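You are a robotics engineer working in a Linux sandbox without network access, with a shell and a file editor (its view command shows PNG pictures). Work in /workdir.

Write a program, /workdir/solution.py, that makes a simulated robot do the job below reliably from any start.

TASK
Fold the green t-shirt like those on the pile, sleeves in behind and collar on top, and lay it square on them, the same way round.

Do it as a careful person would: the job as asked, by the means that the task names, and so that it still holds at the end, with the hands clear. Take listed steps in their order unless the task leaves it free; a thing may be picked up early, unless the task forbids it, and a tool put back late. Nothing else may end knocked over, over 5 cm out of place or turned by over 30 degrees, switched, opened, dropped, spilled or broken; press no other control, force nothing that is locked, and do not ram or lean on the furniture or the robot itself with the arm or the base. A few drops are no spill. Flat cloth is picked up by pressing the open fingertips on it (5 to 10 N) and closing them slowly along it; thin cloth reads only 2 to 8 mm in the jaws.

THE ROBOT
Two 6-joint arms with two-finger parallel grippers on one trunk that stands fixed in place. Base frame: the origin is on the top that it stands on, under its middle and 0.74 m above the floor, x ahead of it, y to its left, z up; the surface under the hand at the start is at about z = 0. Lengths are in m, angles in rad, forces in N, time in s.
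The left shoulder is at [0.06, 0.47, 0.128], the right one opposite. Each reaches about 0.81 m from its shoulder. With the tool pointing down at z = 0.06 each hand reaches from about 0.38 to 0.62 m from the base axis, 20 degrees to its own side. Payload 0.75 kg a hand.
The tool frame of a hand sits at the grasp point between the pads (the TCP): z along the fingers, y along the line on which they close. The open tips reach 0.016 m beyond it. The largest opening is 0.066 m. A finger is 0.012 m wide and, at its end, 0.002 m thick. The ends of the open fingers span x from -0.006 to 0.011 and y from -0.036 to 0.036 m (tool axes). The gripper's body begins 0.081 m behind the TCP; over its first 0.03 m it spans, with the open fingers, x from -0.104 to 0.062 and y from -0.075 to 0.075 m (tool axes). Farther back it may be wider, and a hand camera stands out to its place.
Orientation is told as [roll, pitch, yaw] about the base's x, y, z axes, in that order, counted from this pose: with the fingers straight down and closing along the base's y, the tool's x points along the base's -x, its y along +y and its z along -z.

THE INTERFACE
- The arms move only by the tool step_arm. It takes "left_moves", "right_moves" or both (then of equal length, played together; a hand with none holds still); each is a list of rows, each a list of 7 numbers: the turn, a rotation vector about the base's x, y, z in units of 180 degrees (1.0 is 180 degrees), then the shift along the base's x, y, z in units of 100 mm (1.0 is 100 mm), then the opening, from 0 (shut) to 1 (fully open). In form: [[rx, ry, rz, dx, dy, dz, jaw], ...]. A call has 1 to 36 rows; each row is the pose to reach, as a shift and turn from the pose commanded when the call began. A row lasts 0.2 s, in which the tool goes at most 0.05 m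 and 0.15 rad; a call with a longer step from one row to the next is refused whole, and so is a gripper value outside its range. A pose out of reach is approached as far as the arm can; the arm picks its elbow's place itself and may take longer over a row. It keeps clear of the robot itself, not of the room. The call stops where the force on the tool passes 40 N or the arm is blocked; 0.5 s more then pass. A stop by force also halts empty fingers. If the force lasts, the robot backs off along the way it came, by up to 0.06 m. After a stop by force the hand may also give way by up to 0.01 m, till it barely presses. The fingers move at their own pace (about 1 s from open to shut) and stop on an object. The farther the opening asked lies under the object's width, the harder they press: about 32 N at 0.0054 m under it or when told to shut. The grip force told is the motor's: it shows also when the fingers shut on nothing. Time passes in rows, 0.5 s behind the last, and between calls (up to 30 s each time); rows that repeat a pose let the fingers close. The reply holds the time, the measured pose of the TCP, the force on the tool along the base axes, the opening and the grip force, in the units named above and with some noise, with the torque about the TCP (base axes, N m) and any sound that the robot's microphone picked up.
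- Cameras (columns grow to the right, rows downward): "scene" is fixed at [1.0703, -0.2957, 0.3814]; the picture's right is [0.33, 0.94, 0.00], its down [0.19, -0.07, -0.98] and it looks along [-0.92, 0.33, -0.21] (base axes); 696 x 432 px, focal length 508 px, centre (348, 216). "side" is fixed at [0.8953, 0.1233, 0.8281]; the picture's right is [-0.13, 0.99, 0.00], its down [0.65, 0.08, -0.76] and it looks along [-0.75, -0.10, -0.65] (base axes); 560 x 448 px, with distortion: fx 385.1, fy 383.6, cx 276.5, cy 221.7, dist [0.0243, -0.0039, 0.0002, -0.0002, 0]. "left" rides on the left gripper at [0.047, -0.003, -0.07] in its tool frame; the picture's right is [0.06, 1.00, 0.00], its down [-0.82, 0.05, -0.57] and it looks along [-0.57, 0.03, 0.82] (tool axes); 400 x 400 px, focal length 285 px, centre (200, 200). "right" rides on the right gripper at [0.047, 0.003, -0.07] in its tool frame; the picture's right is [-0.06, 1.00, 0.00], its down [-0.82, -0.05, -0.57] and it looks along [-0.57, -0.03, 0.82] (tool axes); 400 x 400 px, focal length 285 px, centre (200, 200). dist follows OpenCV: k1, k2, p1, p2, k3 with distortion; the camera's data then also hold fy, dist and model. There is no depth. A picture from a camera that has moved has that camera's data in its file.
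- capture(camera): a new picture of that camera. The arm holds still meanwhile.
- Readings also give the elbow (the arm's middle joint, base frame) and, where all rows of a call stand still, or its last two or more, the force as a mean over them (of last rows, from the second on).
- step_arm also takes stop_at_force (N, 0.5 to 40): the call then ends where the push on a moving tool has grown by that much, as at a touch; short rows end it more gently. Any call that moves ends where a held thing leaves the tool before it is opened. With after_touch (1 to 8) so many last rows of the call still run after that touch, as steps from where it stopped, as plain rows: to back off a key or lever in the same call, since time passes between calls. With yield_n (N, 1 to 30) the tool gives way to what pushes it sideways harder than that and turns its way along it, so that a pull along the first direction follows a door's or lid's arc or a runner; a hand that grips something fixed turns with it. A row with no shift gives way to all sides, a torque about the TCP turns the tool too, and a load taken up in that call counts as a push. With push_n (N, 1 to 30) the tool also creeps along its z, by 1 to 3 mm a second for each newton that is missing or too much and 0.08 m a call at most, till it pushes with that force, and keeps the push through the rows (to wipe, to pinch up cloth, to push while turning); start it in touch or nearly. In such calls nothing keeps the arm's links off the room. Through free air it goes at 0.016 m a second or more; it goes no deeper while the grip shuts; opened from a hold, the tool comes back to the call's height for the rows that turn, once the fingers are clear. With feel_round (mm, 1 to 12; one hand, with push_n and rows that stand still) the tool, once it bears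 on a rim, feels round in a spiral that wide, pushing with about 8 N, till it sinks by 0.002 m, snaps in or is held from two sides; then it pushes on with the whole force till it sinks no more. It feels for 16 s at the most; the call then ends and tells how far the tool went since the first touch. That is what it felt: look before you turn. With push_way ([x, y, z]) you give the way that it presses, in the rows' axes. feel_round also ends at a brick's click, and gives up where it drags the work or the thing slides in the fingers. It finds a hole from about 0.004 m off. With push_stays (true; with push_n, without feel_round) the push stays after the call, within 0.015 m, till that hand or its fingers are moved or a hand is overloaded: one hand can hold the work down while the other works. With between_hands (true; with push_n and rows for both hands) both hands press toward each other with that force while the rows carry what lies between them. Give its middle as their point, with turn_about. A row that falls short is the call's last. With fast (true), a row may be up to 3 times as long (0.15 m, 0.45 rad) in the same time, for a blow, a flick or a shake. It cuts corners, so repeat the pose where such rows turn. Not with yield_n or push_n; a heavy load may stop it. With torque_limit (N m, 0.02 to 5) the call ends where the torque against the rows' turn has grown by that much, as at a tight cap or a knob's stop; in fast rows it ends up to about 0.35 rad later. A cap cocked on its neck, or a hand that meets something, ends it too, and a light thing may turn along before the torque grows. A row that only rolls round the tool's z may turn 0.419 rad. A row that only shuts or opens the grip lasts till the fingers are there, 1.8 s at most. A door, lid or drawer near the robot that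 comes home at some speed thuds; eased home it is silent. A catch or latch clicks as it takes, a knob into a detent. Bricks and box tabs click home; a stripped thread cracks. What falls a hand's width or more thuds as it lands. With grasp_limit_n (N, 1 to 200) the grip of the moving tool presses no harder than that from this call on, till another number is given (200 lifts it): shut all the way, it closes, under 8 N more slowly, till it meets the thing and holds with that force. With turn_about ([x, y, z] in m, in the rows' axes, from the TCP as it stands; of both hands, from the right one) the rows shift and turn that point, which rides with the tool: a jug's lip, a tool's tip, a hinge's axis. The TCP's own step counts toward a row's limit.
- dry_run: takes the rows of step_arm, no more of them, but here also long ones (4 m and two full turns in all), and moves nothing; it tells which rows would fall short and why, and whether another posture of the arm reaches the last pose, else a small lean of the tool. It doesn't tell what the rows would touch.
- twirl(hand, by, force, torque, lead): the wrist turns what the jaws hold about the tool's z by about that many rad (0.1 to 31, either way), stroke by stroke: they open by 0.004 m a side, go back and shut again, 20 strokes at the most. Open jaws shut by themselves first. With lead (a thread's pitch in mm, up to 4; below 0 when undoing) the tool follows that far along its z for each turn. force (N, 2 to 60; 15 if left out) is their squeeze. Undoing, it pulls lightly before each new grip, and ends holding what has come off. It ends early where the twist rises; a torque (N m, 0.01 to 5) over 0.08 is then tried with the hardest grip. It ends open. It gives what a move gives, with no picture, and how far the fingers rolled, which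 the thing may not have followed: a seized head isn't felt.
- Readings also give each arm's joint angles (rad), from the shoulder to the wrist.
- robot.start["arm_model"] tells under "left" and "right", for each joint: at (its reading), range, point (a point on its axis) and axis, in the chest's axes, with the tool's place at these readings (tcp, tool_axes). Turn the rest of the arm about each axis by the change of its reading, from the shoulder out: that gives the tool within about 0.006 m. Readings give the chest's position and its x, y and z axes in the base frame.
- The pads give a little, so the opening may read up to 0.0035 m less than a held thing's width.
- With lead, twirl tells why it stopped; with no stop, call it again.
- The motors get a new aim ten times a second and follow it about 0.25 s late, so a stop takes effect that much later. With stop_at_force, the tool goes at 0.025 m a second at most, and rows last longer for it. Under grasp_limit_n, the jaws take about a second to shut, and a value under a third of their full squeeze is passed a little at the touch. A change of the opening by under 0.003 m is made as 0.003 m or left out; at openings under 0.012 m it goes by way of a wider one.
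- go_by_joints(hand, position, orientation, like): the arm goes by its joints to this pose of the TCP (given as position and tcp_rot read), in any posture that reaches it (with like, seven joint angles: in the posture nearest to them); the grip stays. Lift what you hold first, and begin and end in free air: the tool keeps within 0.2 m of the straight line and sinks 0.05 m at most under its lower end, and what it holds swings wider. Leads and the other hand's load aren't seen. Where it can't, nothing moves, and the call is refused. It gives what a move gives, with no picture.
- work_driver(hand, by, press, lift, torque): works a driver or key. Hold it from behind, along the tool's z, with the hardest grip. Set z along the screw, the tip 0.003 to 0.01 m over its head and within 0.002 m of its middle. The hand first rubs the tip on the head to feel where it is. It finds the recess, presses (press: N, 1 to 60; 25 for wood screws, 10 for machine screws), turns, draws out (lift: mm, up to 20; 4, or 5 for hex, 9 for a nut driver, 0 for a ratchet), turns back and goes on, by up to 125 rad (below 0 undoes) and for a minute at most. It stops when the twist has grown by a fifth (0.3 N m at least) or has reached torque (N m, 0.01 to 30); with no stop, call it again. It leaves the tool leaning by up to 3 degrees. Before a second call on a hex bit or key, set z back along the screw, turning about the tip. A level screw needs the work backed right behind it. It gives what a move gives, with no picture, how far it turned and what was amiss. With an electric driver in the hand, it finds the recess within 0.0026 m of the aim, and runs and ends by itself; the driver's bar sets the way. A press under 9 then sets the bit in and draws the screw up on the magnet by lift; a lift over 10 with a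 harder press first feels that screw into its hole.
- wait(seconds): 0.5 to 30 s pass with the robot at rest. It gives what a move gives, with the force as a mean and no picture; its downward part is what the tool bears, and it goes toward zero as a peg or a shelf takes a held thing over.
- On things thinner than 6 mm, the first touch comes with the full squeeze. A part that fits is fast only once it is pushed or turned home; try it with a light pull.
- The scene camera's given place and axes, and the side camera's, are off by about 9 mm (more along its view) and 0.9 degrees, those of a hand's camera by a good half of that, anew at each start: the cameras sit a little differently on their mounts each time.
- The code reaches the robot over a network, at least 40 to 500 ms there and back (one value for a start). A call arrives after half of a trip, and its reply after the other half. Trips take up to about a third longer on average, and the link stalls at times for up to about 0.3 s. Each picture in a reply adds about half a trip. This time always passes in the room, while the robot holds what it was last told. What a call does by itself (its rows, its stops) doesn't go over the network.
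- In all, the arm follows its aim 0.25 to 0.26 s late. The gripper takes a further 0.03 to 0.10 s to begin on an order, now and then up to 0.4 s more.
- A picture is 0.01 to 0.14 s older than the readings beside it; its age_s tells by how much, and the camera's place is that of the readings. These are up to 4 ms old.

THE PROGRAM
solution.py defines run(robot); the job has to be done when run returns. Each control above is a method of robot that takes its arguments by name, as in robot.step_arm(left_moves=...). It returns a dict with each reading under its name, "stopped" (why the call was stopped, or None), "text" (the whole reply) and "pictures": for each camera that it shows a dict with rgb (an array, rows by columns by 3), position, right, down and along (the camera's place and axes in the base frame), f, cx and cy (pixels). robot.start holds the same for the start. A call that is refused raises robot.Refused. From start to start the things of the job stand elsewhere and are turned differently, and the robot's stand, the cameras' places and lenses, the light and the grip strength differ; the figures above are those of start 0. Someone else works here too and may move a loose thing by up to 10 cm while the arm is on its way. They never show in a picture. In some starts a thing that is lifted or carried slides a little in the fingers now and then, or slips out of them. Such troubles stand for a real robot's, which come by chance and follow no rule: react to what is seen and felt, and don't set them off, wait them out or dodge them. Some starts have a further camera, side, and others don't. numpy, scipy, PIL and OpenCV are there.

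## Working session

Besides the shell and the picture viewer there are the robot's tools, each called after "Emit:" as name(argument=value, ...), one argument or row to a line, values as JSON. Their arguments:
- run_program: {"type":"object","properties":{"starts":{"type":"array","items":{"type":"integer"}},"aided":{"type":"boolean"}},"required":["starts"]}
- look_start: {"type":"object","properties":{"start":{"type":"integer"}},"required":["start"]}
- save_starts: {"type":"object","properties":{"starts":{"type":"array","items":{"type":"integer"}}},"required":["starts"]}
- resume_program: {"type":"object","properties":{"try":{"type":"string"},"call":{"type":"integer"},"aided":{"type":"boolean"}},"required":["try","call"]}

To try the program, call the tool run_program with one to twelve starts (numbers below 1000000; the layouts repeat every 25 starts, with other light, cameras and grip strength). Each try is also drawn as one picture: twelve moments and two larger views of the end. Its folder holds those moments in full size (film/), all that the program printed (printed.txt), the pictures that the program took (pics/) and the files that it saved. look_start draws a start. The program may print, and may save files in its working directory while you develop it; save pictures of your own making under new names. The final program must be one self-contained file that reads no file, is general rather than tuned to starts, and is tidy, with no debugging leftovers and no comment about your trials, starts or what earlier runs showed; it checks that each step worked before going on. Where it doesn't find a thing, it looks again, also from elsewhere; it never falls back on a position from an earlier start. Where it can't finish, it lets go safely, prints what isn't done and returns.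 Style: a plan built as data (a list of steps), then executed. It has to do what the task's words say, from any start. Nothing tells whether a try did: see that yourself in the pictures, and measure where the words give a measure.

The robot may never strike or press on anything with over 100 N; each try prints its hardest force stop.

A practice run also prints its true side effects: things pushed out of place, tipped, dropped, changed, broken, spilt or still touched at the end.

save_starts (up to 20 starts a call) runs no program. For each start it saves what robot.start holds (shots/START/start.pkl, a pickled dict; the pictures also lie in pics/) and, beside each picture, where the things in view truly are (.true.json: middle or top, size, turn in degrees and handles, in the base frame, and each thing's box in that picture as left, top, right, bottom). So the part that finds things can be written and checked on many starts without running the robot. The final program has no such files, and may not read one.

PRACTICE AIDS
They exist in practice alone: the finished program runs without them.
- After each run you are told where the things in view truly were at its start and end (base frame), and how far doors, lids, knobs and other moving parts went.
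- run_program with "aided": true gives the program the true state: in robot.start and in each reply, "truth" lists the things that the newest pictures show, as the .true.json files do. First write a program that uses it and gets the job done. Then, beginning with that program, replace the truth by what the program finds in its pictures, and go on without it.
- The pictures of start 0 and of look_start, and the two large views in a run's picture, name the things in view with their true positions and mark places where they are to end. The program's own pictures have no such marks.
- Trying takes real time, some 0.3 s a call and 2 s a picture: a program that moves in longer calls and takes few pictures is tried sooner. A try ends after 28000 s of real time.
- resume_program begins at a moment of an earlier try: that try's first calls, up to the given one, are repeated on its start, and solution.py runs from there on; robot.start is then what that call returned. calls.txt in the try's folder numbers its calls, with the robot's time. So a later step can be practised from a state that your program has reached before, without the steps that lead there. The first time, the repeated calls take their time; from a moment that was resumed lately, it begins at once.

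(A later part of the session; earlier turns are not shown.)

```bash
cd /workdir && cat src/a_kin.py src/b_cam.py src/c_rig.py src/d_setup.py
```

```text
import heapq
import itertools
import math
import re
from collections import namedtuple

import cv2
import numpy as np
from scipy import ndimage
from scipy.interpolate import interp1d
from scipy.optimize import least_squares
from scipy.spatial.transform import Rotation

# ---------------------------------------------------------------- kinematics

HANDS = ("left", "right")
SIDE = {"left": 1.0, "right": -1.0}
SHOULDER = {h: np.array([0.06, 0.47 * SIDE[h], 0.128]) for h in HANDS}
JOINT_SIGNS = {"left": np.array([-1, 1, 1, -1, 1, -1]), "right": np.ones(6)}
UPPER_ARM, ELBOW_SET, FOREARM, WRIST_TO_TCP = 0.3059, 0.1974, 0.3, 0.2
JOINT_LOW = np.array([-3.0, -1.75, 0.2, -2.9, 0.25, -2.97])
JOINT_HIGH = np.array([3.0, 1.19, 2.9, 2.9, 2.15, 2.97])
FINGERS_DOWN = np.diag([-1.0, 1.0, -1.0])
CAMERA_IN_TOOL, CAMERA_TILT = np.array([0.047, 0.0, -0.07]), 0.609
TIP, MAX_GAP, STRETCHED = 0.016, 0.066, 0.596


class Trouble(Exception):
    """A step did not work out."""


class Miss(Trouble):
    """A pinch caught nothing; the cloth still lies as it did."""


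def turn(vector):
    return Rotation.from_rotvec(vector).as_matrix()


def turn_of(matrix):
    return Rotation.from_matrix(matrix).as_rotvec()


def rot_y(a):
    c, s = math.cos(a), math.sin(a)
    return np.array([[c, 0, s], [0, 1, 0], [-s, 0, c]])


def rot_z(a):
    c, s = math.cos(a), math.sin(a)
    return np.array([[c, -s, 0], [s, c, 0], [0, 0, 1]])


def wrap(a):
    return (a + math.pi) % (2 * math.pi) - math.pi


def norm(v):
    return float(np.linalg.norm(v))


def unit(v):
    return np.asarray(v, float) / max(norm(v), 1e-9)


def heading(v):
    return math.atan2(v[1], v[0])


def towards(a):
    return np.array([math.cos(a), math.sin(a)])


def left_of(v):
    return np.array([-v[1], v[0]])


def axes_2d(angle):
    """Rows: the way of this heading, and the way to its left."""
    return np.array([towards(angle), left_of(towards(angle))])


def at(xy, z):
    return np.array([xy[0], xy[1], z])


def forward(hand, q):
    """Tool position and axes at these joint angles."""
    waist = rot_z(q[0])
    forearm = waist @ rot_y(q[1] + q[2])
    axes = forearm @ rot_z(q[3]) @ rot_y(q[4]) @ rot_z(q[5])
    elbow = SHOULDER[hand] + UPPER_ARM * (waist @ rot_y(q[1] + ELBOW_SET))[:, 2]
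    return elbow + FOREARM * forearm[:, 2] + WRIST_TO_TCP * axes[:, 2], axes


def inverse(hand, position, axes):
    """Joint angles for a tool pose; the arm is taken as stretched where the pose is too far."""
    w = position - WRIST_TO_TCP * axes[:, 2] - SHOULDER[hand]
    d = np.clip(norm(w), 0.05, UPPER_ARM + FOREARM - 1e-6)
    lean = math.atan2(norm(w[:2]), w[2])
    upper = lean - math.acos((UPPER_ARM ** 2 + d * d - FOREARM ** 2) / (2 * UPPER_ARM * d))
    fore = lean + math.acos((FOREARM ** 2 + d * d - UPPER_ARM ** 2) / (2 * FOREARM * d))
    m = (rot_z(heading(w)) @ rot_y(fore)).T @ axes
    return np.array([heading(w), upper - ELBOW_SET, fore - upper + ELBOW_SET, math.atan2(m[1, 2], m[0, 2]),
                     math.acos(np.clip(m[2, 2], -1, 1)), math.atan2(m[2, 1], -m[2, 0])])


def within_limits(q):
    return bool(np.all(q > JOINT_LOW) and np.all(q < JOINT_HIGH)) and q[2] > 0.55


def outward(hand, position):
    return heading(position[:2] - SHOULDER[hand][:2])


# A pose is one vector: the TCP's place, the lean of the fingers (the way that they point off
# the plumb line, in rad), the yaw (at 0 the jaws close along y) and the opening in m.
Z, LEAN, YAW, GAP = 2, slice(3, 5), 5, 6


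def axes_of(pose):
    return turn([pose[4], -pose[3], 0.0]) @ rot_z(pose[YAW]) @ FINGERS_DOWN


def pose_of(hand, position, axes, gap):
    lean = unit(axes[:2, 2]) * math.acos(np.clip(-axes[2, 2], -1, 1))
    yaw = heading((turn([-lean[1], lean[0], 0.0]) @ axes @ FINGERS_DOWN)[:, 0])
    out = outward(hand, position)
    return np.r_[position, lean, out + wrap(yaw - out), gap]


def changed(pose, xy=None, z=None, gap=None):
    pose = pose.copy()
    for index, value in ((slice(0, 2), xy), (Z, z), (GAP, gap)):
        if value is not None:
            pose[index] = value
    return pose


def reachable(hand, pose):
    clear_of_base = norm(pose[:2] - SHOULDER[hand][:2]) > 0.19
    return clear_of_base and within_limits(inverse(hand, pose[:3], axes_of(pose)))


def fitted(hand, pose):
    """The pose, with the fingers leaning away from the shoulder as much more as it takes to get there;
    where no lean is enough, it is drawn in toward the shoulder. The yaw is kept within the wrist's range."""
    pose = pose.copy()
    leans = pose[LEAN] + np.arange(0.0, 1.7, 0.01)[:, None] * towards(outward(hand, pose))
    angles = np.linalg.norm(leans, axis=1, keepdims=True)
    fingers = np.hstack([leans * np.sinc(angles / math.pi), -np.cos(angles)])
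    for _ in range(60):
        wrists = pose[:3] - WRIST_TO_TCP * fingers - SHOULDER[hand]
        far, level = np.linalg.norm(wrists, axis=1), np.linalg.norm(wrists[:, :2], axis=1)
        fore = np.arctan2(level, wrists[:, 2]) + np.arccos(
            np.clip((FOREARM ** 2 + far ** 2 - UPPER_ARM ** 2) / (2 * FOREARM * far), -1, 1))
        bend = np.arccos(np.clip(np.sin(fore) * (wrists[:, :2] * fingers[:, :2]).sum(1) / level
                                 + np.cos(fore) * fingers[:, 2], -1, 1))
        good = (far < STRETCHED) & (bend < JOINT_HIGH[4])
        if good.any():
            pose[LEAN] = leans[good.argmax()]
            break
        pose[:3] -= 0.005 * unit(pose[:3] - SHOULDER[hand])
    plain = np.r_[pose[:YAW], outward(hand, pose), 0.0]
    middle = plain[YAW] + inverse(hand, pose[:3], axes_of(plain))[5]
    pose[YAW] = np.clip(pose[YAW], middle - JOINT_HIGH[5], middle + JOINT_HIGH[5])
    return pose


def fingertips(tip, lean, yaw, gap=0.0):
    """The pose that has the middle between the fingertips at `tip`."""
    pose = np.r_[tip, lean, yaw, gap]
    pose[:3] -= TIP * axes_of(pose)[:, 2]
    return pose


def nearest_yaw(yaw, near):
    """The jaws look the same after half a turn."""
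    return yaw + math.pi * round((near - yaw) / math.pi)


def looking(hand, camera, target, roll, tilt=CAMERA_TILT):
    """A pose that aims the hand's camera from there at the target, with the wrist near that roll; or None.
    A larger tilt puts the target lower in the picture, where the fingers are farther apart."""
    along = unit(at(target, 0.0) - camera)
    s, c = math.sin(tilt), math.cos(tilt)
    options = []
    for angle in np.radians(np.arange(0, 360, 6)):
        down = at(towards(angle), 0.0)
        down = unit(down - along * (along @ down))
        z, x = c * along - s * down, -s * along - c * down
        axes = np.column_stack([x, np.cross(z, x), z])
        position = camera - axes @ CAMERA_IN_TOOL
        q = inverse(hand, position, axes)
        pose = pose_of(hand, position, axes, MAX_GAP)
        if within_limits(q) and abs(q[3]) < 1.4 and (pose[YAW] - outward(hand, position)) * q[5] < 1.0:
            options.append((abs(q[5] - roll), pose))
    return min(options, key=lambda option: option[0])[1] if options else None


# ------------------------------------------------- hand cameras, calibration

# How far an arm may be off: six joint zeros, then the camera mount's turn and shift.
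ERROR_SCALE = np.array([0.02, 0.008, 0.008, 0.06, 0.025, 0.05, 0.008, 0.008, 0.008, 0.004, 0.004, 0.004])
# What the open fingers hide in a hand camera's picture, as shares of its size.
FINGER_OUTLINES = ([(0, 0.4), (0.27, 0.325), (0.3, 0.42), (0.13, 1), (0, 1)],
                   [(1, 0.4), (0.7, 0.32), (0.68, 0.42), (0.87, 1), (1, 1)])


class View:
    """A hand camera's picture and where it was taken from."""

    def __init__(self, hand, picture, joints):
        self.hand, self.joints, self.rgb = hand, joints, np.asarray(picture["rgb"])
        self.focal, self.centre = picture["f"], np.array([picture["cx"], picture["cy"]]) - 0.5
        tool, tool_axes = forward(hand, joints)
        self.mount = tool_axes.T @ (np.asarray(picture["position"]) - tool)
        self.mount_axes = tool_axes.T @ np.column_stack([picture[k] for k in ("right", "down", "along")])
        self.clear = np.full(self.rgb.shape[:2], 255, np.uint8)
        for outline in FINGER_OUTLINES:
            cv2.fillPoly(self.clear, [np.int32(np.array(outline) * self.clear.shape[::-1])], 0)
        self.correct(np.zeros(12))

    def correct(self, error):
        tool, tool_axes = forward(self.hand, self.joints + error[:6])
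        self.position = tool + tool_axes @ (self.mount + error[9:])
        self.axes = tool_axes @ turn(error[6:9]) @ self.mount_axes
        return self

    def project(self, points):
        local = (points - self.position) @ self.axes
        depth = local[..., 2:]
        return np.where(depth > 0.02, self.centre + self.focal * local[..., :2] / np.maximum(depth, 0.02), -99.0)

    def rays(self, pixels):
        """Directions of these pixels in the camera's own axes."""
        d = np.column_stack([(pixels - self.centre) / self.focal, np.ones(len(pixels))])
        return d / np.linalg.norm(d, axis=1, keepdims=True)


class Grid:
    """A raster on a level plane, seen from above: x grows to the right, y with the row."""

    def __init__(self, low, high, cell):
        self.low, self.cell = np.array(low, float), cell
        self.xy = np.stack(np.meshgrid(np.arange(low[0], high[0], cell), np.arange(low[1], high[1], cell)), -1)
        self.shape = self.xy.shape[:2]

    def points(self, z):
        return np.dstack([self.xy, np.full(self.shape, z)])

    def metres(self, pixels):
        return self.low + np.asarray(pixels, float) * self.cell

    def pixels(self, xy):
        return (np.asarray(xy) - self.low) / self.cell

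    def warp(self, view, z):
        """The picture laid on the plane at height z, and where it shows anything of it."""
        uv = view.project(self.points(z)).astype(np.float32)
        return (cv2.remap(view.rgb, uv, None, cv2.INTER_LINEAR, borderMode=cv2.BORDER_REPLICATE),
                cv2.remap(view.clear, uv, None, cv2.INTER_NEAREST) > 0)


def landmarks(view, grid, z=0.03):
    """Upright SIFT features of the picture as seen from above: places, rays and descriptors."""
    rgb, seen = grid.warp(view, z)
    seen &= np.linalg.norm(grid.points(z) - view.position, axis=-1) < 0.85
    grey = np.uint8(255 * (cv2.cvtColor(rgb, cv2.COLOR_RGB2GRAY) / 255) ** 0.7)
    grey = cv2.GaussianBlur(grey, (0, 0), 1.0)
    sift = cv2.SIFT_create(nfeatures=900, contrastThreshold=0.018)
    found = sift.detect(grey, cv2.erode(np.uint8(seen), np.ones((9, 9), np.uint8)))
    found = list({(round(k.pt[0]), round(k.pt[1])): k for k in found if k.size > 3.5}.values())
    if len(found) < 6:
        return None
    for k in found:
        k.angle = 0
    found, described = sift.compute(grey, found)
    xy = grid.metres([k.pt for k in found])
    rays = view.rays(view.project(np.column_stack([xy, np.full(len(xy), z)])))
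    return xy, rays, np.sqrt(described / (described.sum(1, keepdims=True) + 1e-6))


def pair_up(first, second):
    """Rays to the features that two pictures share."""
    (xy1, rays1, words1), (xy2, rays2, words2) = first, second
    cost = np.sqrt(np.maximum(0, 2 - 2 * words1 @ words2.T))
    cost[np.linalg.norm(xy1[:, None] - xy2[None], axis=-1) > 0.17] = 2
    best, own = cost.argmin(1), np.arange(len(xy1))
    two = np.partition(cost, 1, axis=1)
    good = (two[:, 0] < 0.75 * two[:, 1]) & (two[:, 0] < 0.42) & (cost.argmin(0)[best] == own)
    a, b = own[good], best[good]
    if len(a) >= 6:
        affine, agree = cv2.estimateAffine2D(xy1[a] * 1000, xy2[b] * 1000, ransacReprojThreshold=9)
        if affine is not None and agree.sum() >= 6:
            return np.hstack([rays1[a], rays2[b]])[agree[:, 0] > 0]
    return np.zeros((0, 6))


def calibrate(views):
    """Each arm's errors, from making the rays to shared features meet; also how many rays do meet per arm."""
    grid = Grid((-0.15, -0.72), (0.8, 0.72), 0.0014)
    marks = [landmarks(view, grid) for view in views]
    pairs = [(i, j, *rays) for i, j in itertools.combinations(range(len(views)), 2)
             if marks[i] and marks[j] for rays in pair_up(marks[i], marks[j])]
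    if len(pairs) < 30:
        return {hand: np.zeros(12) for hand in HANDS}, 0
    pairs = np.array(pairs)
    first, second = pairs[:, 0].astype(int), pairs[:, 1].astype(int)

    def errors(x):
        return dict(zip(HANDS, x.reshape(2, 12) * ERROR_SCALE))

    def misses(x):
        error = errors(x)
        axes = np.array([view.correct(error[view.hand]).axes for view in views])
        places = np.array([view.position for view in views])
        a = np.einsum("nij,nj->ni", axes[first], pairs[:, 2:5])
        b = np.einsum("nij,nj->ni", axes[second], pairs[:, 5:8])
        base = places[second] - places[first]
        scale = np.sqrt((np.cross(base, a) ** 2).sum(1) + (np.cross(base, b) ** 2).sum(1)) + 1e-6
        return (base * np.cross(a, b)).sum(1) / scale * views[0].focal

    def softened(x, pixels):
        miss = misses(x)
        return np.r_[np.sign(miss) * pixels * np.sqrt(np.log1p((miss / pixels) ** 2)), 2.0 * x]

    x = np.zeros(24)
    for pixels in (8.0, 3.0, 1.0):
        x = least_squares(softened, x, args=(pixels,), diff_step=None, ftol=1e-4, max_nfev=30).x
    met = np.abs(misses(x)) < 1.5
    hands = np.array([view.hand for view in views])
    return errors(x), min(int((met & ((hands[first] == h) | (hands[second] == h))).sum()) for h in HANDS)


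# -------------------------------------------------------------------- motion

QUICK, BRISK, STEADY, GENTLE, SLOW = 0.12, 0.07, 0.04, 0.025, 0.015


class Rig:
    """Both arms, driven in true (calibrated) poses."""

    def __init__(self, robot):
        self.robot, self.reading = robot, robot.start
        self.error = {hand: np.zeros(12) for hand in HANDS}
        self.aim = {}
        for hand in HANDS:
            gap = self.gap(hand)
            self.aim[hand] = pose_of(hand, *self.read(hand), gap if gap > 0.015 else 0.0)

    def read(self, hand):
        """The tool's place and axes as the motors tell them."""
        return (np.array(self.reading[hand + "_position"], float),
                Rotation.from_euler("xyz", self.reading[hand + "_tcp_rot"]).as_matrix() @ FINGERS_DOWN)

    def joints(self, hand):
        return np.delete(np.array(self.reading[hand + "_joint angles"], float), 2) * JOINT_SIGNS[hand]

    def gap(self, hand):
        return self.reading[hand + "_finger_gap"]

    def shifted(self, hand, position, axes, sign):
        """A read pose turned into the true one (sign 1), or the other way (sign -1)."""
        q = inverse(hand, position, axes)
        (p0, r0), (p1, r1) = forward(hand, q), forward(hand, q + sign * self.error[hand][:6])
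        return position + p1 - p0, r1 @ r0.T @ axes

    def order(self, hand, pose):
        return self.shifted(hand, pose[:3], axes_of(pose), -1)

    def where(self, hand):
        """The pose that the hand has truly got to."""
        return pose_of(hand, *self.shifted(hand, *self.read(hand), 1), self.aim[hand][GAP])

    def set_error(self, error):
        orders = {hand: self.order(hand, self.aim[hand]) for hand in HANDS}
        self.error = error
        for hand in HANDS:
            self.aim[hand] = pose_of(hand, *self.shifted(hand, *orders[hand], 1), self.aim[hand][GAP])

    def play(self, rows, loaded=False, **options):
        """Run through these poses, one to a row; returns the number of the row that ended the call early, or 0."""
        for first in range(0, len(next(iter(rows.values()))), 36):
            moves = {}
            for hand, poses in rows.items():
                origin, origin_axes = self.order(hand, self.aim[hand])
                moves[hand + "_moves"] = []
                for pose in poses[first:first + 36]:
                    position, axes = self.order(hand, pose)
                    row = np.r_[turn_of(axes @ origin_axes.T) / math.pi, (position - origin) * 10,
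                                np.clip(pose[GAP] / MAX_GAP, 0, 1)]
                    moves[hand + "_moves"].append(row.tolist())
            self.reading = self.robot.step_arm(**moves, **options)
            ended = self.reading["stopped"] or next((key for key in self.reading if " hand " in key), None)
            number = int(next(iter(re.findall(r"row (\d+)", ended)), 1)) if ended else 36
            for hand, poses in rows.items():
                self.aim[hand] = poses[first:first + number][-1].copy()
                if ended or "push_n" in options:
                    self.aim[hand] = self.where(hand)
            if ended:
                return first + number
        if not loaded:
            for hand in rows:
                self.aim[hand][:GAP] += 0.4 * np.clip(self.where(hand) - self.aim[hand], -0.03, 0.03)[:GAP]
        return 0

    def rows(self, tracks, pace):
        """Cut the legs between poses into rows that the joints can follow, with both hands in step."""
        rows, last = [], np.array([self.aim[hand] for hand in tracks])
        for goals, step in zip(zip(*tracks.values()), itertools.cycle(np.atleast_1d(pace))):
            end = np.array(list(map(fitted, tracks, goals)))
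            poses = np.array([last] + [list(map(fitted, tracks, pair)) for pair in np.linspace(last, end, 17)[1:]])
            joints = [[inverse(hand, pose[:3], axes_of(pose)) for hand, pose in zip(tracks, pair)] for pair in poses]
            spans = np.diff(poses, axis=0)
            efforts = np.max([np.linalg.norm(spans[..., :3], axis=-1),
                              (np.linalg.norm(spans[..., LEAN], axis=-1) + np.abs(spans[..., YAW])) / 3,
                              np.abs(wrap(np.diff(joints, axis=0))).max(-1) / (3.0 + 0.06 / step)], axis=(0, 2))
            done = np.r_[0.0, np.cumsum(efforts + 1e-9)]
            rows += list(interp1d(done, poses, axis=0)(np.linspace(0, done[-1], 1 + math.ceil(done[-1] / step))[1:]))
            last = end
        return dict(zip(tracks, np.swapaxes(rows, 0, 1)))

    def move(self, tracks, pace=STEADY, loaded=False):
        """Go through each hand's poses in straight legs; pace is one length of row, or one for each leg.
        Where an arm falls short, or its own haste reads as a force, the rest is done slowly."""
        for _ in range(4):
            fast, rows = np.max(pace) > STEADY + 0.006, self.rows(tracks, pace)
            ended = self.play(rows, loaded, **({"fast": True} if fast else {}))
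            stopped = self.reading["stopped"]
            if stopped and not (fast and "force" in stopped):
                raise Trouble(stopped)
            tracks, pace = {hand: [*poses[ended:], poses[-1]] for hand, poses in rows.items()}, STEADY
            if not ended or all(norm(poses[0][:3] - self.aim[hand][:3]) < 0.012 and len(poses) == 1
                                for hand, poses in tracks.items()):
                return
        raise Trouble("an arm could not get where it had to go")

    def look(self, hand):
        picture = self.robot.capture(camera=hand)["pictures"][hand]
        return View(hand, picture, self.joints(hand)).correct(self.error[hand])


# Calibration views for the left hand (the right one mirrors them): camera, aim on the table, wrist roll.
INNER_VIEWS = [((0.30, 0.14, 0.55), (0.30, -0.05), -2.8), ((0.42, 0.15, 0.40), (0.28, 0.05), -1.9),
               ((0.22, 0.12, 0.42), (0.22, 0.0), -1.0), ((0.24, 0.16, 0.36), (0.38, 0.0), 0.0),
               ((0.36, 0.20, 0.45), (0.36, 0.12), 1.0), ((0.28, 0.10, 0.38), (0.15, 0.02), 1.9),
               ((0.42, 0.18, 0.52), (0.36, 0.05), 2.8)]
OUTER_VIEWS = [((0.36, 0.42, 0.52), (0.36, 0.36), -2.6), ((0.45, 0.40, 0.38), (0.40, 0.45), -1.5),
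               ((0.30, 0.48, 0.36), (0.42, 0.38), -0.5), ((0.30, 0.36, 0.36), (0.42, 0.42), 0.5),
               ((0.42, 0.50, 0.40), (0.34, 0.30), 1.5), ((0.40, 0.36, 0.50), (0.42, 0.42), 2.4),
               ((0.30, 0.40, 0.55), (0.25, 0.15), 2.8)]


def view_pose(hand, camera, target, roll):
    s = SIDE[hand]
    return looking(hand, np.array(camera) * [1, s, 1], np.array(target) * [1, s], roll * s)


def home(hand, gap=MAX_GAP):
    return np.array([0.33, 0.44 * SIDE[hand], 0.28, 0.0, 0.0, 0.0, gap])


def tour(rig):
    rig.move({hand: [home(hand)] for hand in HANDS}, 0.09)
    stops = list(zip(INNER_VIEWS, OUTER_VIEWS[::-1]))
    stops += [(outer, inner) for inner, outer in stops[::-1]]
    views = []
    for stop in stops:
        poses = {hand: view_pose(hand, *spot) for hand, spot in zip(HANDS, stop)}
        rig.move({hand: [poses[hand]] * 3 for hand in HANDS}, 0.09)
        views += [rig.look(hand) for hand in HANDS]
    return views
```

```bash
cd /workdir && cat src/e_see.py src/f_hands.py src/g_pile.py
```

```text
# ---------------------------------------------------------- seeing the cloth

TABLE_GRID = Grid((-0.05, -0.72), (0.84, 0.72), 0.002)
GREEN, YELLOW, ORANGE, BARE, ANY = range(5)
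PILE_HEIGHT, PILE_HALF = 0.042, np.array([0.1145, 0.0945])
# The flat shirt: hem to collar, half of the body's and the collar's width, and a cuff's tip from the collar.
SHIRT_LENGTH, BODY_HALF, COLLAR_HALF, CUFF_TIP = 0.42, 0.152, 0.047, np.array([-0.1, 0.245])


def tones(rgb):
    """Logarithms of red over green and blue over green, and of the brightness."""
    logs = np.log(cv2.GaussianBlur(rgb.astype(np.float32), (0, 0), 0.8) + 4)
    return logs[..., 0] - logs[..., 1], logs[..., 2] - logs[..., 1], logs[..., 1]


def sort_colours(rgb):
    """Masks of the green cloth, the yellow print, the pile's orange and the bare top in a hand camera's picture."""
    red, blue, light = tones(rgb)
    warm = (red > -0.05) & (red < 0.33) & (blue < -0.08) & (blue > -0.55) & (light > 4.2)
    table = [np.median(t[warm]) if warm.sum() > 2000 else usual
             for t, usual in ((red, 0.12), (blue, -0.25), (light, 5.1))]
    margin = np.interp(light, (4.8, 5.45), (0.27, 0.13))  # colours pale in bright light
    red, blue, light = red - table[0], blue - table[1], light - table[2]
    green = (red < -margin) & (blue + 0.55 * red < 0.08) & (light > -2.6)
    yellow = (blue < -0.45) & (red > -0.15) & (red < 0.3) & (light > -1.2)
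    orange = ~yellow & (red > 0.19) & (blue < -0.12) & (light > -2.0)
    return green, yellow, orange, ~green & ~yellow & ~orange & (light > -1.05), np.ones_like(green)


def votes(views, z):
    """For each colour and each cell of the level z, how many pictures show the cell in that colour."""
    counts = np.zeros((5, *TABLE_GRID.shape))
    for view in views:
        uv = view.project(TABLE_GRID.points(z)).astype(np.float32)
        for count, mask in zip(counts, sort_colours(view.rgb)):
            count += cv2.remap(np.float32(mask & (view.clear > 0)), uv, None, cv2.INTER_LINEAR) > 0.5
    return counts


def disc(radius):
    return cv2.getStructuringElement(cv2.MORPH_ELLIPSE, (2 * radius + 1, 2 * radius + 1))


def patch(mask, weight):
    """The connected part of the mask that holds the most weight, without its holes."""
    mask = cv2.morphologyEx(np.uint8(mask), cv2.MORPH_CLOSE, disc(2))
    labels, count = ndimage.label(cv2.morphologyEx(mask, cv2.MORPH_OPEN, disc(1)))
    weights = np.bincount(labels.ravel(), weight.ravel(), count + 1)[1:]
    return ndimage.binary_fill_holes(labels == 1 + weights.argmax()) if count and weights.max() > 0 else labels < 0


class Footprint:
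    """Cloth of these colours with its outline on the level z, put together from several pictures."""

    def __init__(self, views, z=0.006, colours=(GREEN,)):
        counts, grid = votes(views, z), TABLE_GRID
        own = counts[list(colours)].sum(0)
        mask = patch(2 * (own + counts[YELLOW]) > counts[:ANY].sum(0), own > 0)
        self.views, self.points, self.emblem = views, grid.xy[mask], grid.xy[mask & (counts[YELLOW] > own)]
        self.area, self.emblem_area = len(self.points) * grid.cell ** 2, len(self.emblem) * grid.cell ** 2
        self.found = self.area > 0.004
        self.whole = self.found and (counts[ANY][cv2.dilate(np.uint8(mask), disc(2)) > 0] == 0).sum() < 20
        if self.found:
            self.centre = self.points.mean(0)
            contour = max(cv2.findContours(np.uint8(mask), cv2.RETR_EXTERNAL, cv2.CHAIN_APPROX_NONE)[0], key=len)
            self.outline = grid.metres(contour[:, 0])

    def tip(self, scores):
        """The best-scoring point of the outline, and the way from it into the cloth."""
        point = self.outline[np.argmax(scores)]
        return point, unit(self.points[np.linalg.norm(self.points - point, axis=1) < 0.05].mean(0) - point)

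    def hem(self, depth=0.12):
        """The end that looks most like the lower edge of a flat body: its two corners, the way from it up
        the body, and the share by which the cloth there differs from a rectangle."""
        points, cell, width = self.points[::3], 3 * TABLE_GRID.cell ** 2, 2 * BODY_HALF
        options = []
        for angle in np.radians(np.arange(0, 360, 2)):
            u, v = axes_2d(angle) @ points.T
            end = np.sort(u)[round(0.01 * width / cell)] - 0.01
            band = u < end + depth
            middle = np.median(v[band])
            inside = (band & (u > end) & (np.abs(v - middle) < BODY_HALF)).sum()
            options.append((1 + (band.sum() - 2 * inside) * cell / (width * depth), angle, end, middle))
        misfit, angle, end, middle = min(options)
        u, v = axes_2d(angle) @ self.outline.T
        corners = [self.outline[np.argmax(side * v - u + (np.hypot(u - end, v - middle - side * BODY_HALF) < 0.08))]
                   for side in (1, -1)]
        return corners, towards(angle), misfit

    def collar(self, up, middle):
        """The middle between the collar's two points at the end that `up` leads to, looked for near the line
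        through `middle`."""
        u, v = axes_2d(heading(up)) @ (self.outline - middle).T
        across = np.arange(-0.13, 0.13, 0.001)
        top = ndimage.gaussian_filter1d([u[np.abs(v - a) < 0.002].max(initial=u.min()) for a in across], 1.5)
        tries = np.arange(-0.05, 0.05, 0.001)[:, None]
        outer, points, inner = (np.interp(tries + share * COLLAR_HALF * np.array([1, -1]), across, top)
                                for share in (1.45, 0.95, 0.4))
        dips = np.minimum(points - inner, 0.012).sum(1) + 0.5 * np.minimum(points - outer, 0.008).sum(1)
        best = np.argmax(ndimage.gaussian_filter1d(dips, 2.0) + 0.2 * points.min(1))
        return middle + points[best].mean() * up + tries[best] * left_of(up)

    def box(self, rough):
        """The rectangle that holds nearly all of the cloth: its place (x, y, a heading near the rough one),
        half its length and width, and how far any cloth sticks out of it."""
        boxes = []
        for angle in rough + np.radians(np.arange(-35, 35, 0.5)):
            low, high = np.percentile(self.points[::3] @ axes_2d(angle).T, (1.5, 98.5), axis=0)
            boxes.append((np.r_[(low + high) / 2 @ axes_2d(angle), angle], (high - low) / 2 / 0.97))
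        place, half = min(boxes, key=lambda box: box[1].prod())
        return place, half, (np.abs(within(place, self.outline)) - half).max()


def within(place, points):
    """The points in the axes of a place (x, y, heading)."""
    return (points - place[:2]) @ axes_2d(place[2]).T


def pile_place(pile):
    """Middle and heading of the collar end of a folded shirt's footprint; None if it does not look like one."""
    if pile.whole and 0.7 < pile.area / (4 * PILE_HALF.prod()) < 1.4 and pile.emblem_area > 0.0004:
        return pile.box(heading(pile.centre - pile.emblem.mean(0)))[0]
    return None


class Layout:
    """The axes of the shirt as it lies flat: from the middle of its collar, u points up the body and v across."""

    def __init__(self, shirt, collar, hem):
        self.shirt, self.collar, self.hem = shirt, collar, hem
        self.length, self.up = norm(collar - hem), unit(collar - hem)
        self.place, self.across = np.r_[collar, heading(self.up)], left_of(self.up)
        self.u, self.v = within(self.place, shirt.outline).T

    def point(self, u, v):
        return self.collar + u * self.up + v * self.across

    def hand(self, side):
        """The hand on the side where v has this sign."""
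        return "left" if side * self.across[1] > 0 else "right"

    def edge(self, side, u, band=0.01):
        """How far out the cloth reaches on one side, about the level u."""
        return (side * self.v[np.abs(self.u - u) < band]).max(initial=0.0)

    def top(self, v):
        return self.u[np.abs(self.v - v) < 0.003].max(initial=-self.length)

    def is_open(self):
        """Whether the whole body lies spread out, however the sleeves may lie."""
        levels = -self.length + np.array([0.04, 0.1, 0.16])
        edges = np.array([[self.edge(side, u) for side in (1, -1)] for u in levels])
        return (abs(self.length - SHIRT_LENGTH) < 0.06 and np.abs(edges - BODY_HALF).max() < 0.04
                and min(self.edge(side, -0.12) for side in (1, -1)) > 0.11)


def layout_from_hem(shirt, corners, up):
    hem = np.mean(corners, axis=0)
    return Layout(shirt, shirt.collar(up, hem), hem)


# ------------------------------------------------------ looking and pinching

SURVEY_VIEW = ((0.34, 0.18, 0.57), (0.35, 0.07), 2.9)
SEARCH_SPOTS = [(x, y * side) for x, y in ((0.35, 0.35), (0.55, 0.2), (0.2, 0.2), (0.5, 0.5)) for side in (1, -1)]


def other(hand):
    return HANDS[1 - HANDS.index(hand)]


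def nearer_hand(xy):
    return "left" if xy[1] > 0 else "right"


def rise(rig, hands, z=0.13):
    """Take the hands that are near the table straight up, without haste."""
    low = [hand for hand in hands if rig.aim[hand][Z] < z - 0.02]
    if low:
        rig.move({hand: [changed(rig.aim[hand], z=z)] for hand in low})


def park(rig, *hands):
    away = [hand for hand in hands if norm(rig.aim[hand][:3] - home(hand)[:3]) > 0.05]
    if away:
        rise(rig, away)
        rig.move({h: [changed(rig.aim[h], z=max(rig.aim[h][Z], 0.25)), home(h)] for h in away}, QUICK)


def survey(rig):
    """A picture from each hand of the table between the arms."""
    rise(rig, HANDS)
    rig.move({hand: [view_pose(hand, *SURVEY_VIEW)] * 2 for hand in HANDS}, QUICK)
    return [rig.look(hand) for hand in HANDS]


def overlook(rig, hand, xy, height=0.47):
    """A picture of this place from above, or from as nearly above it as the hand can get."""
    back = unit(SHOULDER[hand][:2] - xy)
    poses = (looking(hand, at(xy + pull * back, height), xy, 2.8 * SIDE[hand], 0.8) for pull in np.arange(0, 0.6, 0.04))
    pose = next((pose for pose in poses if pose is not None), None)
    if pose is not None:
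        if SIDE[hand] * (pose[1] - rig.aim[other(hand)][1]) < 0.3:
            park(rig, other(hand))
        rise(rig, [hand], 0.19)
        rig.move({hand: [pose] * 2}, QUICK)
    return rig.look(hand)


def see_shirt(rig, z=0.006):
    """The green shirt's footprint; looks from other places too until all of it has been seen."""
    shirt = Footprint(survey(rig), z)
    for spot in SEARCH_SPOTS:
        if shirt.whole:
            break
        spot = (shirt.centre + spot) / 2 if shirt.found else np.array(spot)
        shirt = Footprint(shirt.views + [overlook(rig, nearer_hand(spot), spot)], z)
    if not shirt.found:
        raise Trouble("cannot see the green shirt")
    return shirt


def pinch_pose(hand, xy, closing, gap, z=0.0, to_turn=0.0):
    """Fingertips on the level z about xy, closing as nearly that way as they can, with room in the wrist to turn
    by so much afterwards; and a cost for the compromise."""
    out = outward(hand, xy)
    wanted = nearest_yaw(heading(closing) + math.pi / 2, out - to_turn / 2)
    options = [(math.inf, None)]
    for swing in (0.0, 0.2, -0.2, 0.4, -0.4, 0.6, -0.6, 0.9, -0.9, 1.2, -1.2):
        along = towards(nearest_yaw(wanted + swing, out))
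        for lean in np.arange(0.0, 0.8, 0.05):
            pose = fingertips(at(xy, z), lean * along, wanted + swing, gap)
            if reachable(hand, pose) and reachable(hand, changed(pose, z=z + 0.05)):
                options.append((abs(swing) + 0.7 * lean, pose))
                break
    return min(options, key=lambda option: option[0])


def best_pinch(xy, closing, gap, z=0.0):
    """The hand that pinches best there, and its pose."""
    options = {hand: pinch_pose(hand, xy, closing, gap, z) for hand in HANDS}
    hand = min(HANDS, key=lambda h: options[h][0] + 0.3 * norm(xy - SHOULDER[h][:2]))
    return hand, options[hand][1]


def mirror_twist(closing, crease):
    """How far a wrist must turn for its jaws to become their own mirror image about the crease."""
    return -wrap(2 * (heading(closing) - heading(crease)))


def jaw_line(pose):
    return towards(pose[YAW] + math.pi / 2)


def pinch(rig, poses):
    """Press the open fingertips on the cloth and close them slowly along it."""
    if any(pose is None for pose in poses.values()):
        raise Trouble("the cloth is out of reach")
    park(rig, *(hand for hand in HANDS if hand not in poses and rig.aim[hand][GAP] > 0))
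    rise(rig, poses)
    rig.move({h: [changed(p, z=p[Z] + 0.14), changed(p, z=p[Z] + 0.035)] for h, p in poses.items()}, (QUICK, STEADY))
    rig.move({h: [changed(p, z=p[Z] + 0.004)] for h, p in poses.items()}, SLOW, loaded=True)
    rig.play({h: [rig.aim[h]] * 4 + [changed(rig.aim[h], gap=0.0)] for h in poses}, push_n=7)
    for _ in range(2):
        if any(rig.gap(hand) > 0.02 for hand in poses):
            rig.play({h: [changed(rig.aim[h], gap=0.0)] for h in poses}, loaded=True)
    for hand in poses:
        rig.aim[hand][GAP] = 0.0
    if any(rig.gap(hand) < 0.001 for hand in poses):
        raise Miss("the fingers shut on nothing")


def let_go(rig, ways, gap=0.03):
    """Open these hands, and draw each one its way out of the cloth."""
    rig.play({hand: [changed(rig.aim[hand], gap=gap)] for hand in ways}, loaded=True)
    rig.move({h: [changed(rig.aim[h], rig.aim[h][:2] + way, rig.aim[h][Z] + 0.015, gap)] for h, way in ways.items()},
             GENTLE, loaded=True)


def release(rig):
    """Set down whatever the hands still hold, and lift them clear."""
    shut = [hand for hand in HANDS if rig.aim[hand][GAP] < 0.015]
    try:
        high = [hand for hand in shut if rig.gap(hand) > 0.001 and rig.aim[hand][Z] > 0.16]
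        if high:
            rig.move({hand: [changed(rig.aim[hand], z=0.14)] for hand in high})
    finally:
        if shut:
            let_go(rig, {hand: np.zeros(2) for hand in shut}, 0.04)
        rise(rig, HANDS)


def upright(position, yaw):
    """A pose with shut fingers that point down."""
    return np.r_[position, 0.0, 0.0, yaw, 0.0]


class Bar:
    """Both hands holding the cloth, moved like the ends of a level bar that comes to point along `line`
    (from the right hand to the left one); each wrist turns with the bar, and by its twist on top of that."""

    def __init__(self, rig, line, twists=(0.0, 0.0)):
        self.rig, self.line, self.twists = rig, line, dict(zip(HANDS, twists))
        self.yaws = {hand: rig.aim[hand][YAW] for hand in HANDS}
        span = rig.where("left")[:2] - rig.where("right")[:2]
        self.middle = rig.where("right")[:2] + span / 2
        self.width, self.spin = norm(span), wrap(heading(line) - heading(span))

    def pose(self, hand, middle, z, share=1.0):
        way = towards(heading(self.line) - (1 - share) * self.spin)
        return upright(at(middle + SIDE[hand] * self.width / 2 * way, z),
                       self.yaws[hand] + share * (self.spin + self.twists[hand]))

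    def go(self, stops, pace, loaded=True):
        self.rig.move({hand: [self.pose(hand, *stop) for stop in stops] for hand in HANDS}, pace, loaded)

    def hoist(self, middle, z):
        self.go([(self.middle, 0.08, 0.0), ((self.middle + middle) / 2, 0.08 + 0.6 * (z - 0.08), 0.5), (middle, z)],
                (STEADY, BRISK, BRISK), loaded=False)

    def tension(self):
        forces = np.subtract(self.rig.reading["right_force"], self.rig.reading["left_force"])
        return forces[:2] @ self.line / 2

    def taut_width(self):
        return norm(self.rig.where("left")[:3] - self.rig.where("right")[:3])


# ---------------------------------------------------------- sliding the pile
# Only one arm reaches the pile where it stands, and it takes two to lay a folded shirt on it. So the pile is
# pushed between the arms and back again. Its place is a vector: x, y and the heading of its collar end.

PUSH_LEANS = (0.15, 0.05, 0.3, -0.05, 0.45, 0.6, 0.75, -0.15)
PUSH_LENGTHS = (0.03, 0.06, 0.1, 0.14, 0.17, 0.2, 0.23, 0.28, 0.34, 0.42)
PUSH_BENDS = (0.0, -0.8, 0.8, -1.8, 1.8, -2.8, 2.8)
PUSH_HEIGHT, PUSH_RISE, SLANT, SPIN_ARM, RUN_UP = 0.01, 0.017, 0.12, 0.112, 0.03
POLE = np.zeros(2)
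FIXTURES = np.array([centre + radius * towards(a) for a in np.arange(0, 6.28, 0.2) for centre, radius in
                     ((POLE, 0.06), (SHOULDER["left"][:2], 0.115), (SHOULDER["right"][:2], 0.115))])


def see_pile(rig, near, stacked):
    """The pile's place, from a look at where it is expected and, if need be, at the rest of the table."""
    look = dict(z=PILE_HEIGHT + 0.014, colours=(GREEN, ORANGE)) if stacked else dict(
        z=PILE_HEIGHT - 0.004, colours=(ORANGE,))
    for spot in [near[:2], *np.array(SEARCH_SPOTS)]:
        for height in (0.47, 0.53):
            pile = Footprint([overlook(rig, nearer_hand(spot), spot, height)], **look)
            if pile_place(pile) is not None:
                return pile
            if not pile.found:
                break
            spot = pile.centre
    raise Trouble("cannot see the pile")


def push_for(start, goal):
    """How two fingertips slide the pile along the arc from start to goal: the face's inward heading and the spot
    on it, in the pile's axes, and what the push costs; None if the pile would not follow."""
    spin, dx, dy = wrap(goal[2] - start[2]), goal[0] - start[0], goal[1] - start[1]
    length, way = math.hypot(dx, dy), math.atan2(dy, dx) - start[2] - spin / 2
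    face = round(way / (math.pi / 2)) % 4
    slant = wrap(way - face * math.pi / 2)
    depth, half = PILE_HALF[face % 2], PILE_HALF[1 - face % 2]
    offset = -(SPIN_ARM ** 2 * spin / max(length, 1e-6) + depth * math.sin(slant)) / math.cos(slant)
    if abs(slant) > SLANT or abs(spin) > length / 0.3 or abs(offset) > (0.012 if face == 2 else half - 0.055):
        return None
    inward = face * math.pi / 2
    cost = 0.25 + length * (1 + 1.5 * abs(slant)) + 0.3 * abs(spin)
    return inward, np.array([-depth, offset]) @ axes_2d(inward), cost


def arc_places(start, goal, count):
    spin = wrap(goal[2] - start[2])
    chords = [share * np.sinc(share * spin / (2 * math.pi)) / np.sinc(spin / (2 * math.pi))
              * (goal[:2] - start[:2]) @ axes_2d((share - 1) * spin / 2) for share in np.linspace(0, 1, count)]
    return [np.r_[start[:2] + chord, start[2] + share * spin] for chord, share in zip(chords, np.linspace(0, 1, count))]


def clearance(place, obstacles):
    return (np.abs(within(place, obstacles)) - PILE_HALF).max(1).min()


def push_track(start, goal, obstacles):
    """The hand, the poses (with a run-up) and the last direction of that push; None if it is blocked or out of reach."""
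    inward, spot, _ = push_for(start, goal)
    places = arc_places(start, goal, 3 + int(norm(goal[:2] - start[:2]) / 0.05))
    if min(clearance(place, obstacles) for place in places) < min(0.01, clearance(start, obstacles) - 0.002):
        return None
    places.insert(0, start)
    ways = [towards(place[2] + inward) for place in places]
    tips = [place[:2] + spot @ axes_2d(place[2]) for place in places]
    tips[0] = tips[0] - RUN_UP * ways[0]
    if np.linalg.norm(obstacles - tips[0], axis=1).min() < 0.05 or min(norm(tip - POLE) for tip in tips) < 0.16:
        return None
    for lean, hand in itertools.product(PUSH_LEANS, sorted(HANDS, key=lambda h: norm(tips[0] - SHOULDER[h][:2]))):
        yaw = nearest_yaw(heading(ways[0]), outward(hand, (tips[0] + tips[-1]) / 2))
        if lean > 0.35 and towards(yaw) @ ways[0] < 0 or max(norm(tip - SHOULDER[hand][:2]) for tip in tips) > 0.73:
            continue
        height, ahead = PUSH_HEIGHT + PUSH_RISE * max(0.0, lean), min(0.002, 0.04 * lean - 0.008)
        poses = [fingertips(at(tip + ahead * way, height), lean * way, yaw + wrap(heading(way) - heading(ways[0])),
                            MAX_GAP) for tip, way in zip(tips, ways)]
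        if all(reachable(hand, pose) for pose in [changed(poses[0], z=0.07)] + poses):
            return hand, poses, ways[-1]
    return None


def offset_of(place, goal):
    return np.abs(np.r_[place[:2] - goal[:2], wrap(place[2] - goal[2])])


def first_push(start, goal, slack, obstacles):
    """Where the first push leads on the cheapest route found to well within `slack` of the goal."""
    ends = [goal + 0.55 * slack * corner for corner in itertools.product((0, -1, 1), repeat=3)]
    queue, visited, order = [(0.0, 0, 0.0, [start])], set(), itertools.count(1)
    while queue and len(visited) < 2500:
        _, _, cost, route = heapq.heappop(queue)
        place = route[-1]
        cell, arrived = tuple(np.round(place / (0.02, 0.02, 0.12))), np.all(offset_of(place, goal) < 0.6 * slack)
        if cell in visited and not arrived or len(route) > 1 and not push_track(*route[-2:], obstacles):
            continue
        if arrived:
            return route[1]
        visited.add(cell)
        squares = [np.r_[place[:2] + length * towards(place[2] + (face * math.pi + bend * length) / 2),
                         place[2] + bend * length]
                   for face, length, bend in itertools.product(range(4), PUSH_LENGTHS, PUSH_BENDS)]
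        for number, stop in enumerate(ends + squares):
            push, left = push_for(place, stop), offset_of(stop, goal)
            if push:
                to_come = 2.5 * norm(left[:2]) + 0.4 * left[2] + 0.3 * (number >= len(ends))
                heapq.heappush(queue, (cost + push[-1] + to_come, next(order), cost + push[-1], route + [stop]))
    raise Trouble("found no way to slide the pile")


def shove(rig, hand, poses, way):
    """One push; where the fingers are held up on the way, it just ends there."""
    park(rig, other(hand))
    rise(rig, [hand], 0.19)
    rig.move({hand: [changed(poses[0], z=0.21), changed(poses[0], z=0.055)]}, (QUICK, STEADY))
    rig.move({hand: poses[:1]}, SLOW)
    rig.play(rig.rows({hand: poses[1:]}, 0.02), loaded=True)
    clear = changed(rig.aim[hand], rig.aim[hand][:2] - RUN_UP * way, rig.aim[hand][Z] + 0.01)
    rig.move({hand: [clear, changed(clear, z=0.19)]})


def slide_pile(job, goal, slack, obstacles=FIXTURES):
    """Push the pile until it is seen within `slack` of the goal."""
    for _ in range(12):
        if np.all(offset_of(job.pile, goal) < slack):
            return
        stop = first_push(job.pile, goal, slack, obstacles)
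        job.pile_moved = True
        shove(job.rig, *push_track(job.pile, stop, obstacles))
        job.pile = pile_place(see_pile(job.rig, stop, job.stacked))
    raise Trouble("the pile does not go where it is pushed")


def send_pile_home(job, obstacles=FIXTURES):
    """Slide the pile to where it stood, erring away from the arm's base."""
    goal = job.pile_home.copy()
    while clearance(goal, FIXTURES) < 0.016:
        goal[:2] += 0.002 * unit(goal[:2] - SHOULDER[nearer_hand(goal)][:2])
    slide_pile(job, goal, np.array([0.018, 0.018, 0.2]), obstacles)
    job.pile_moved = False
```

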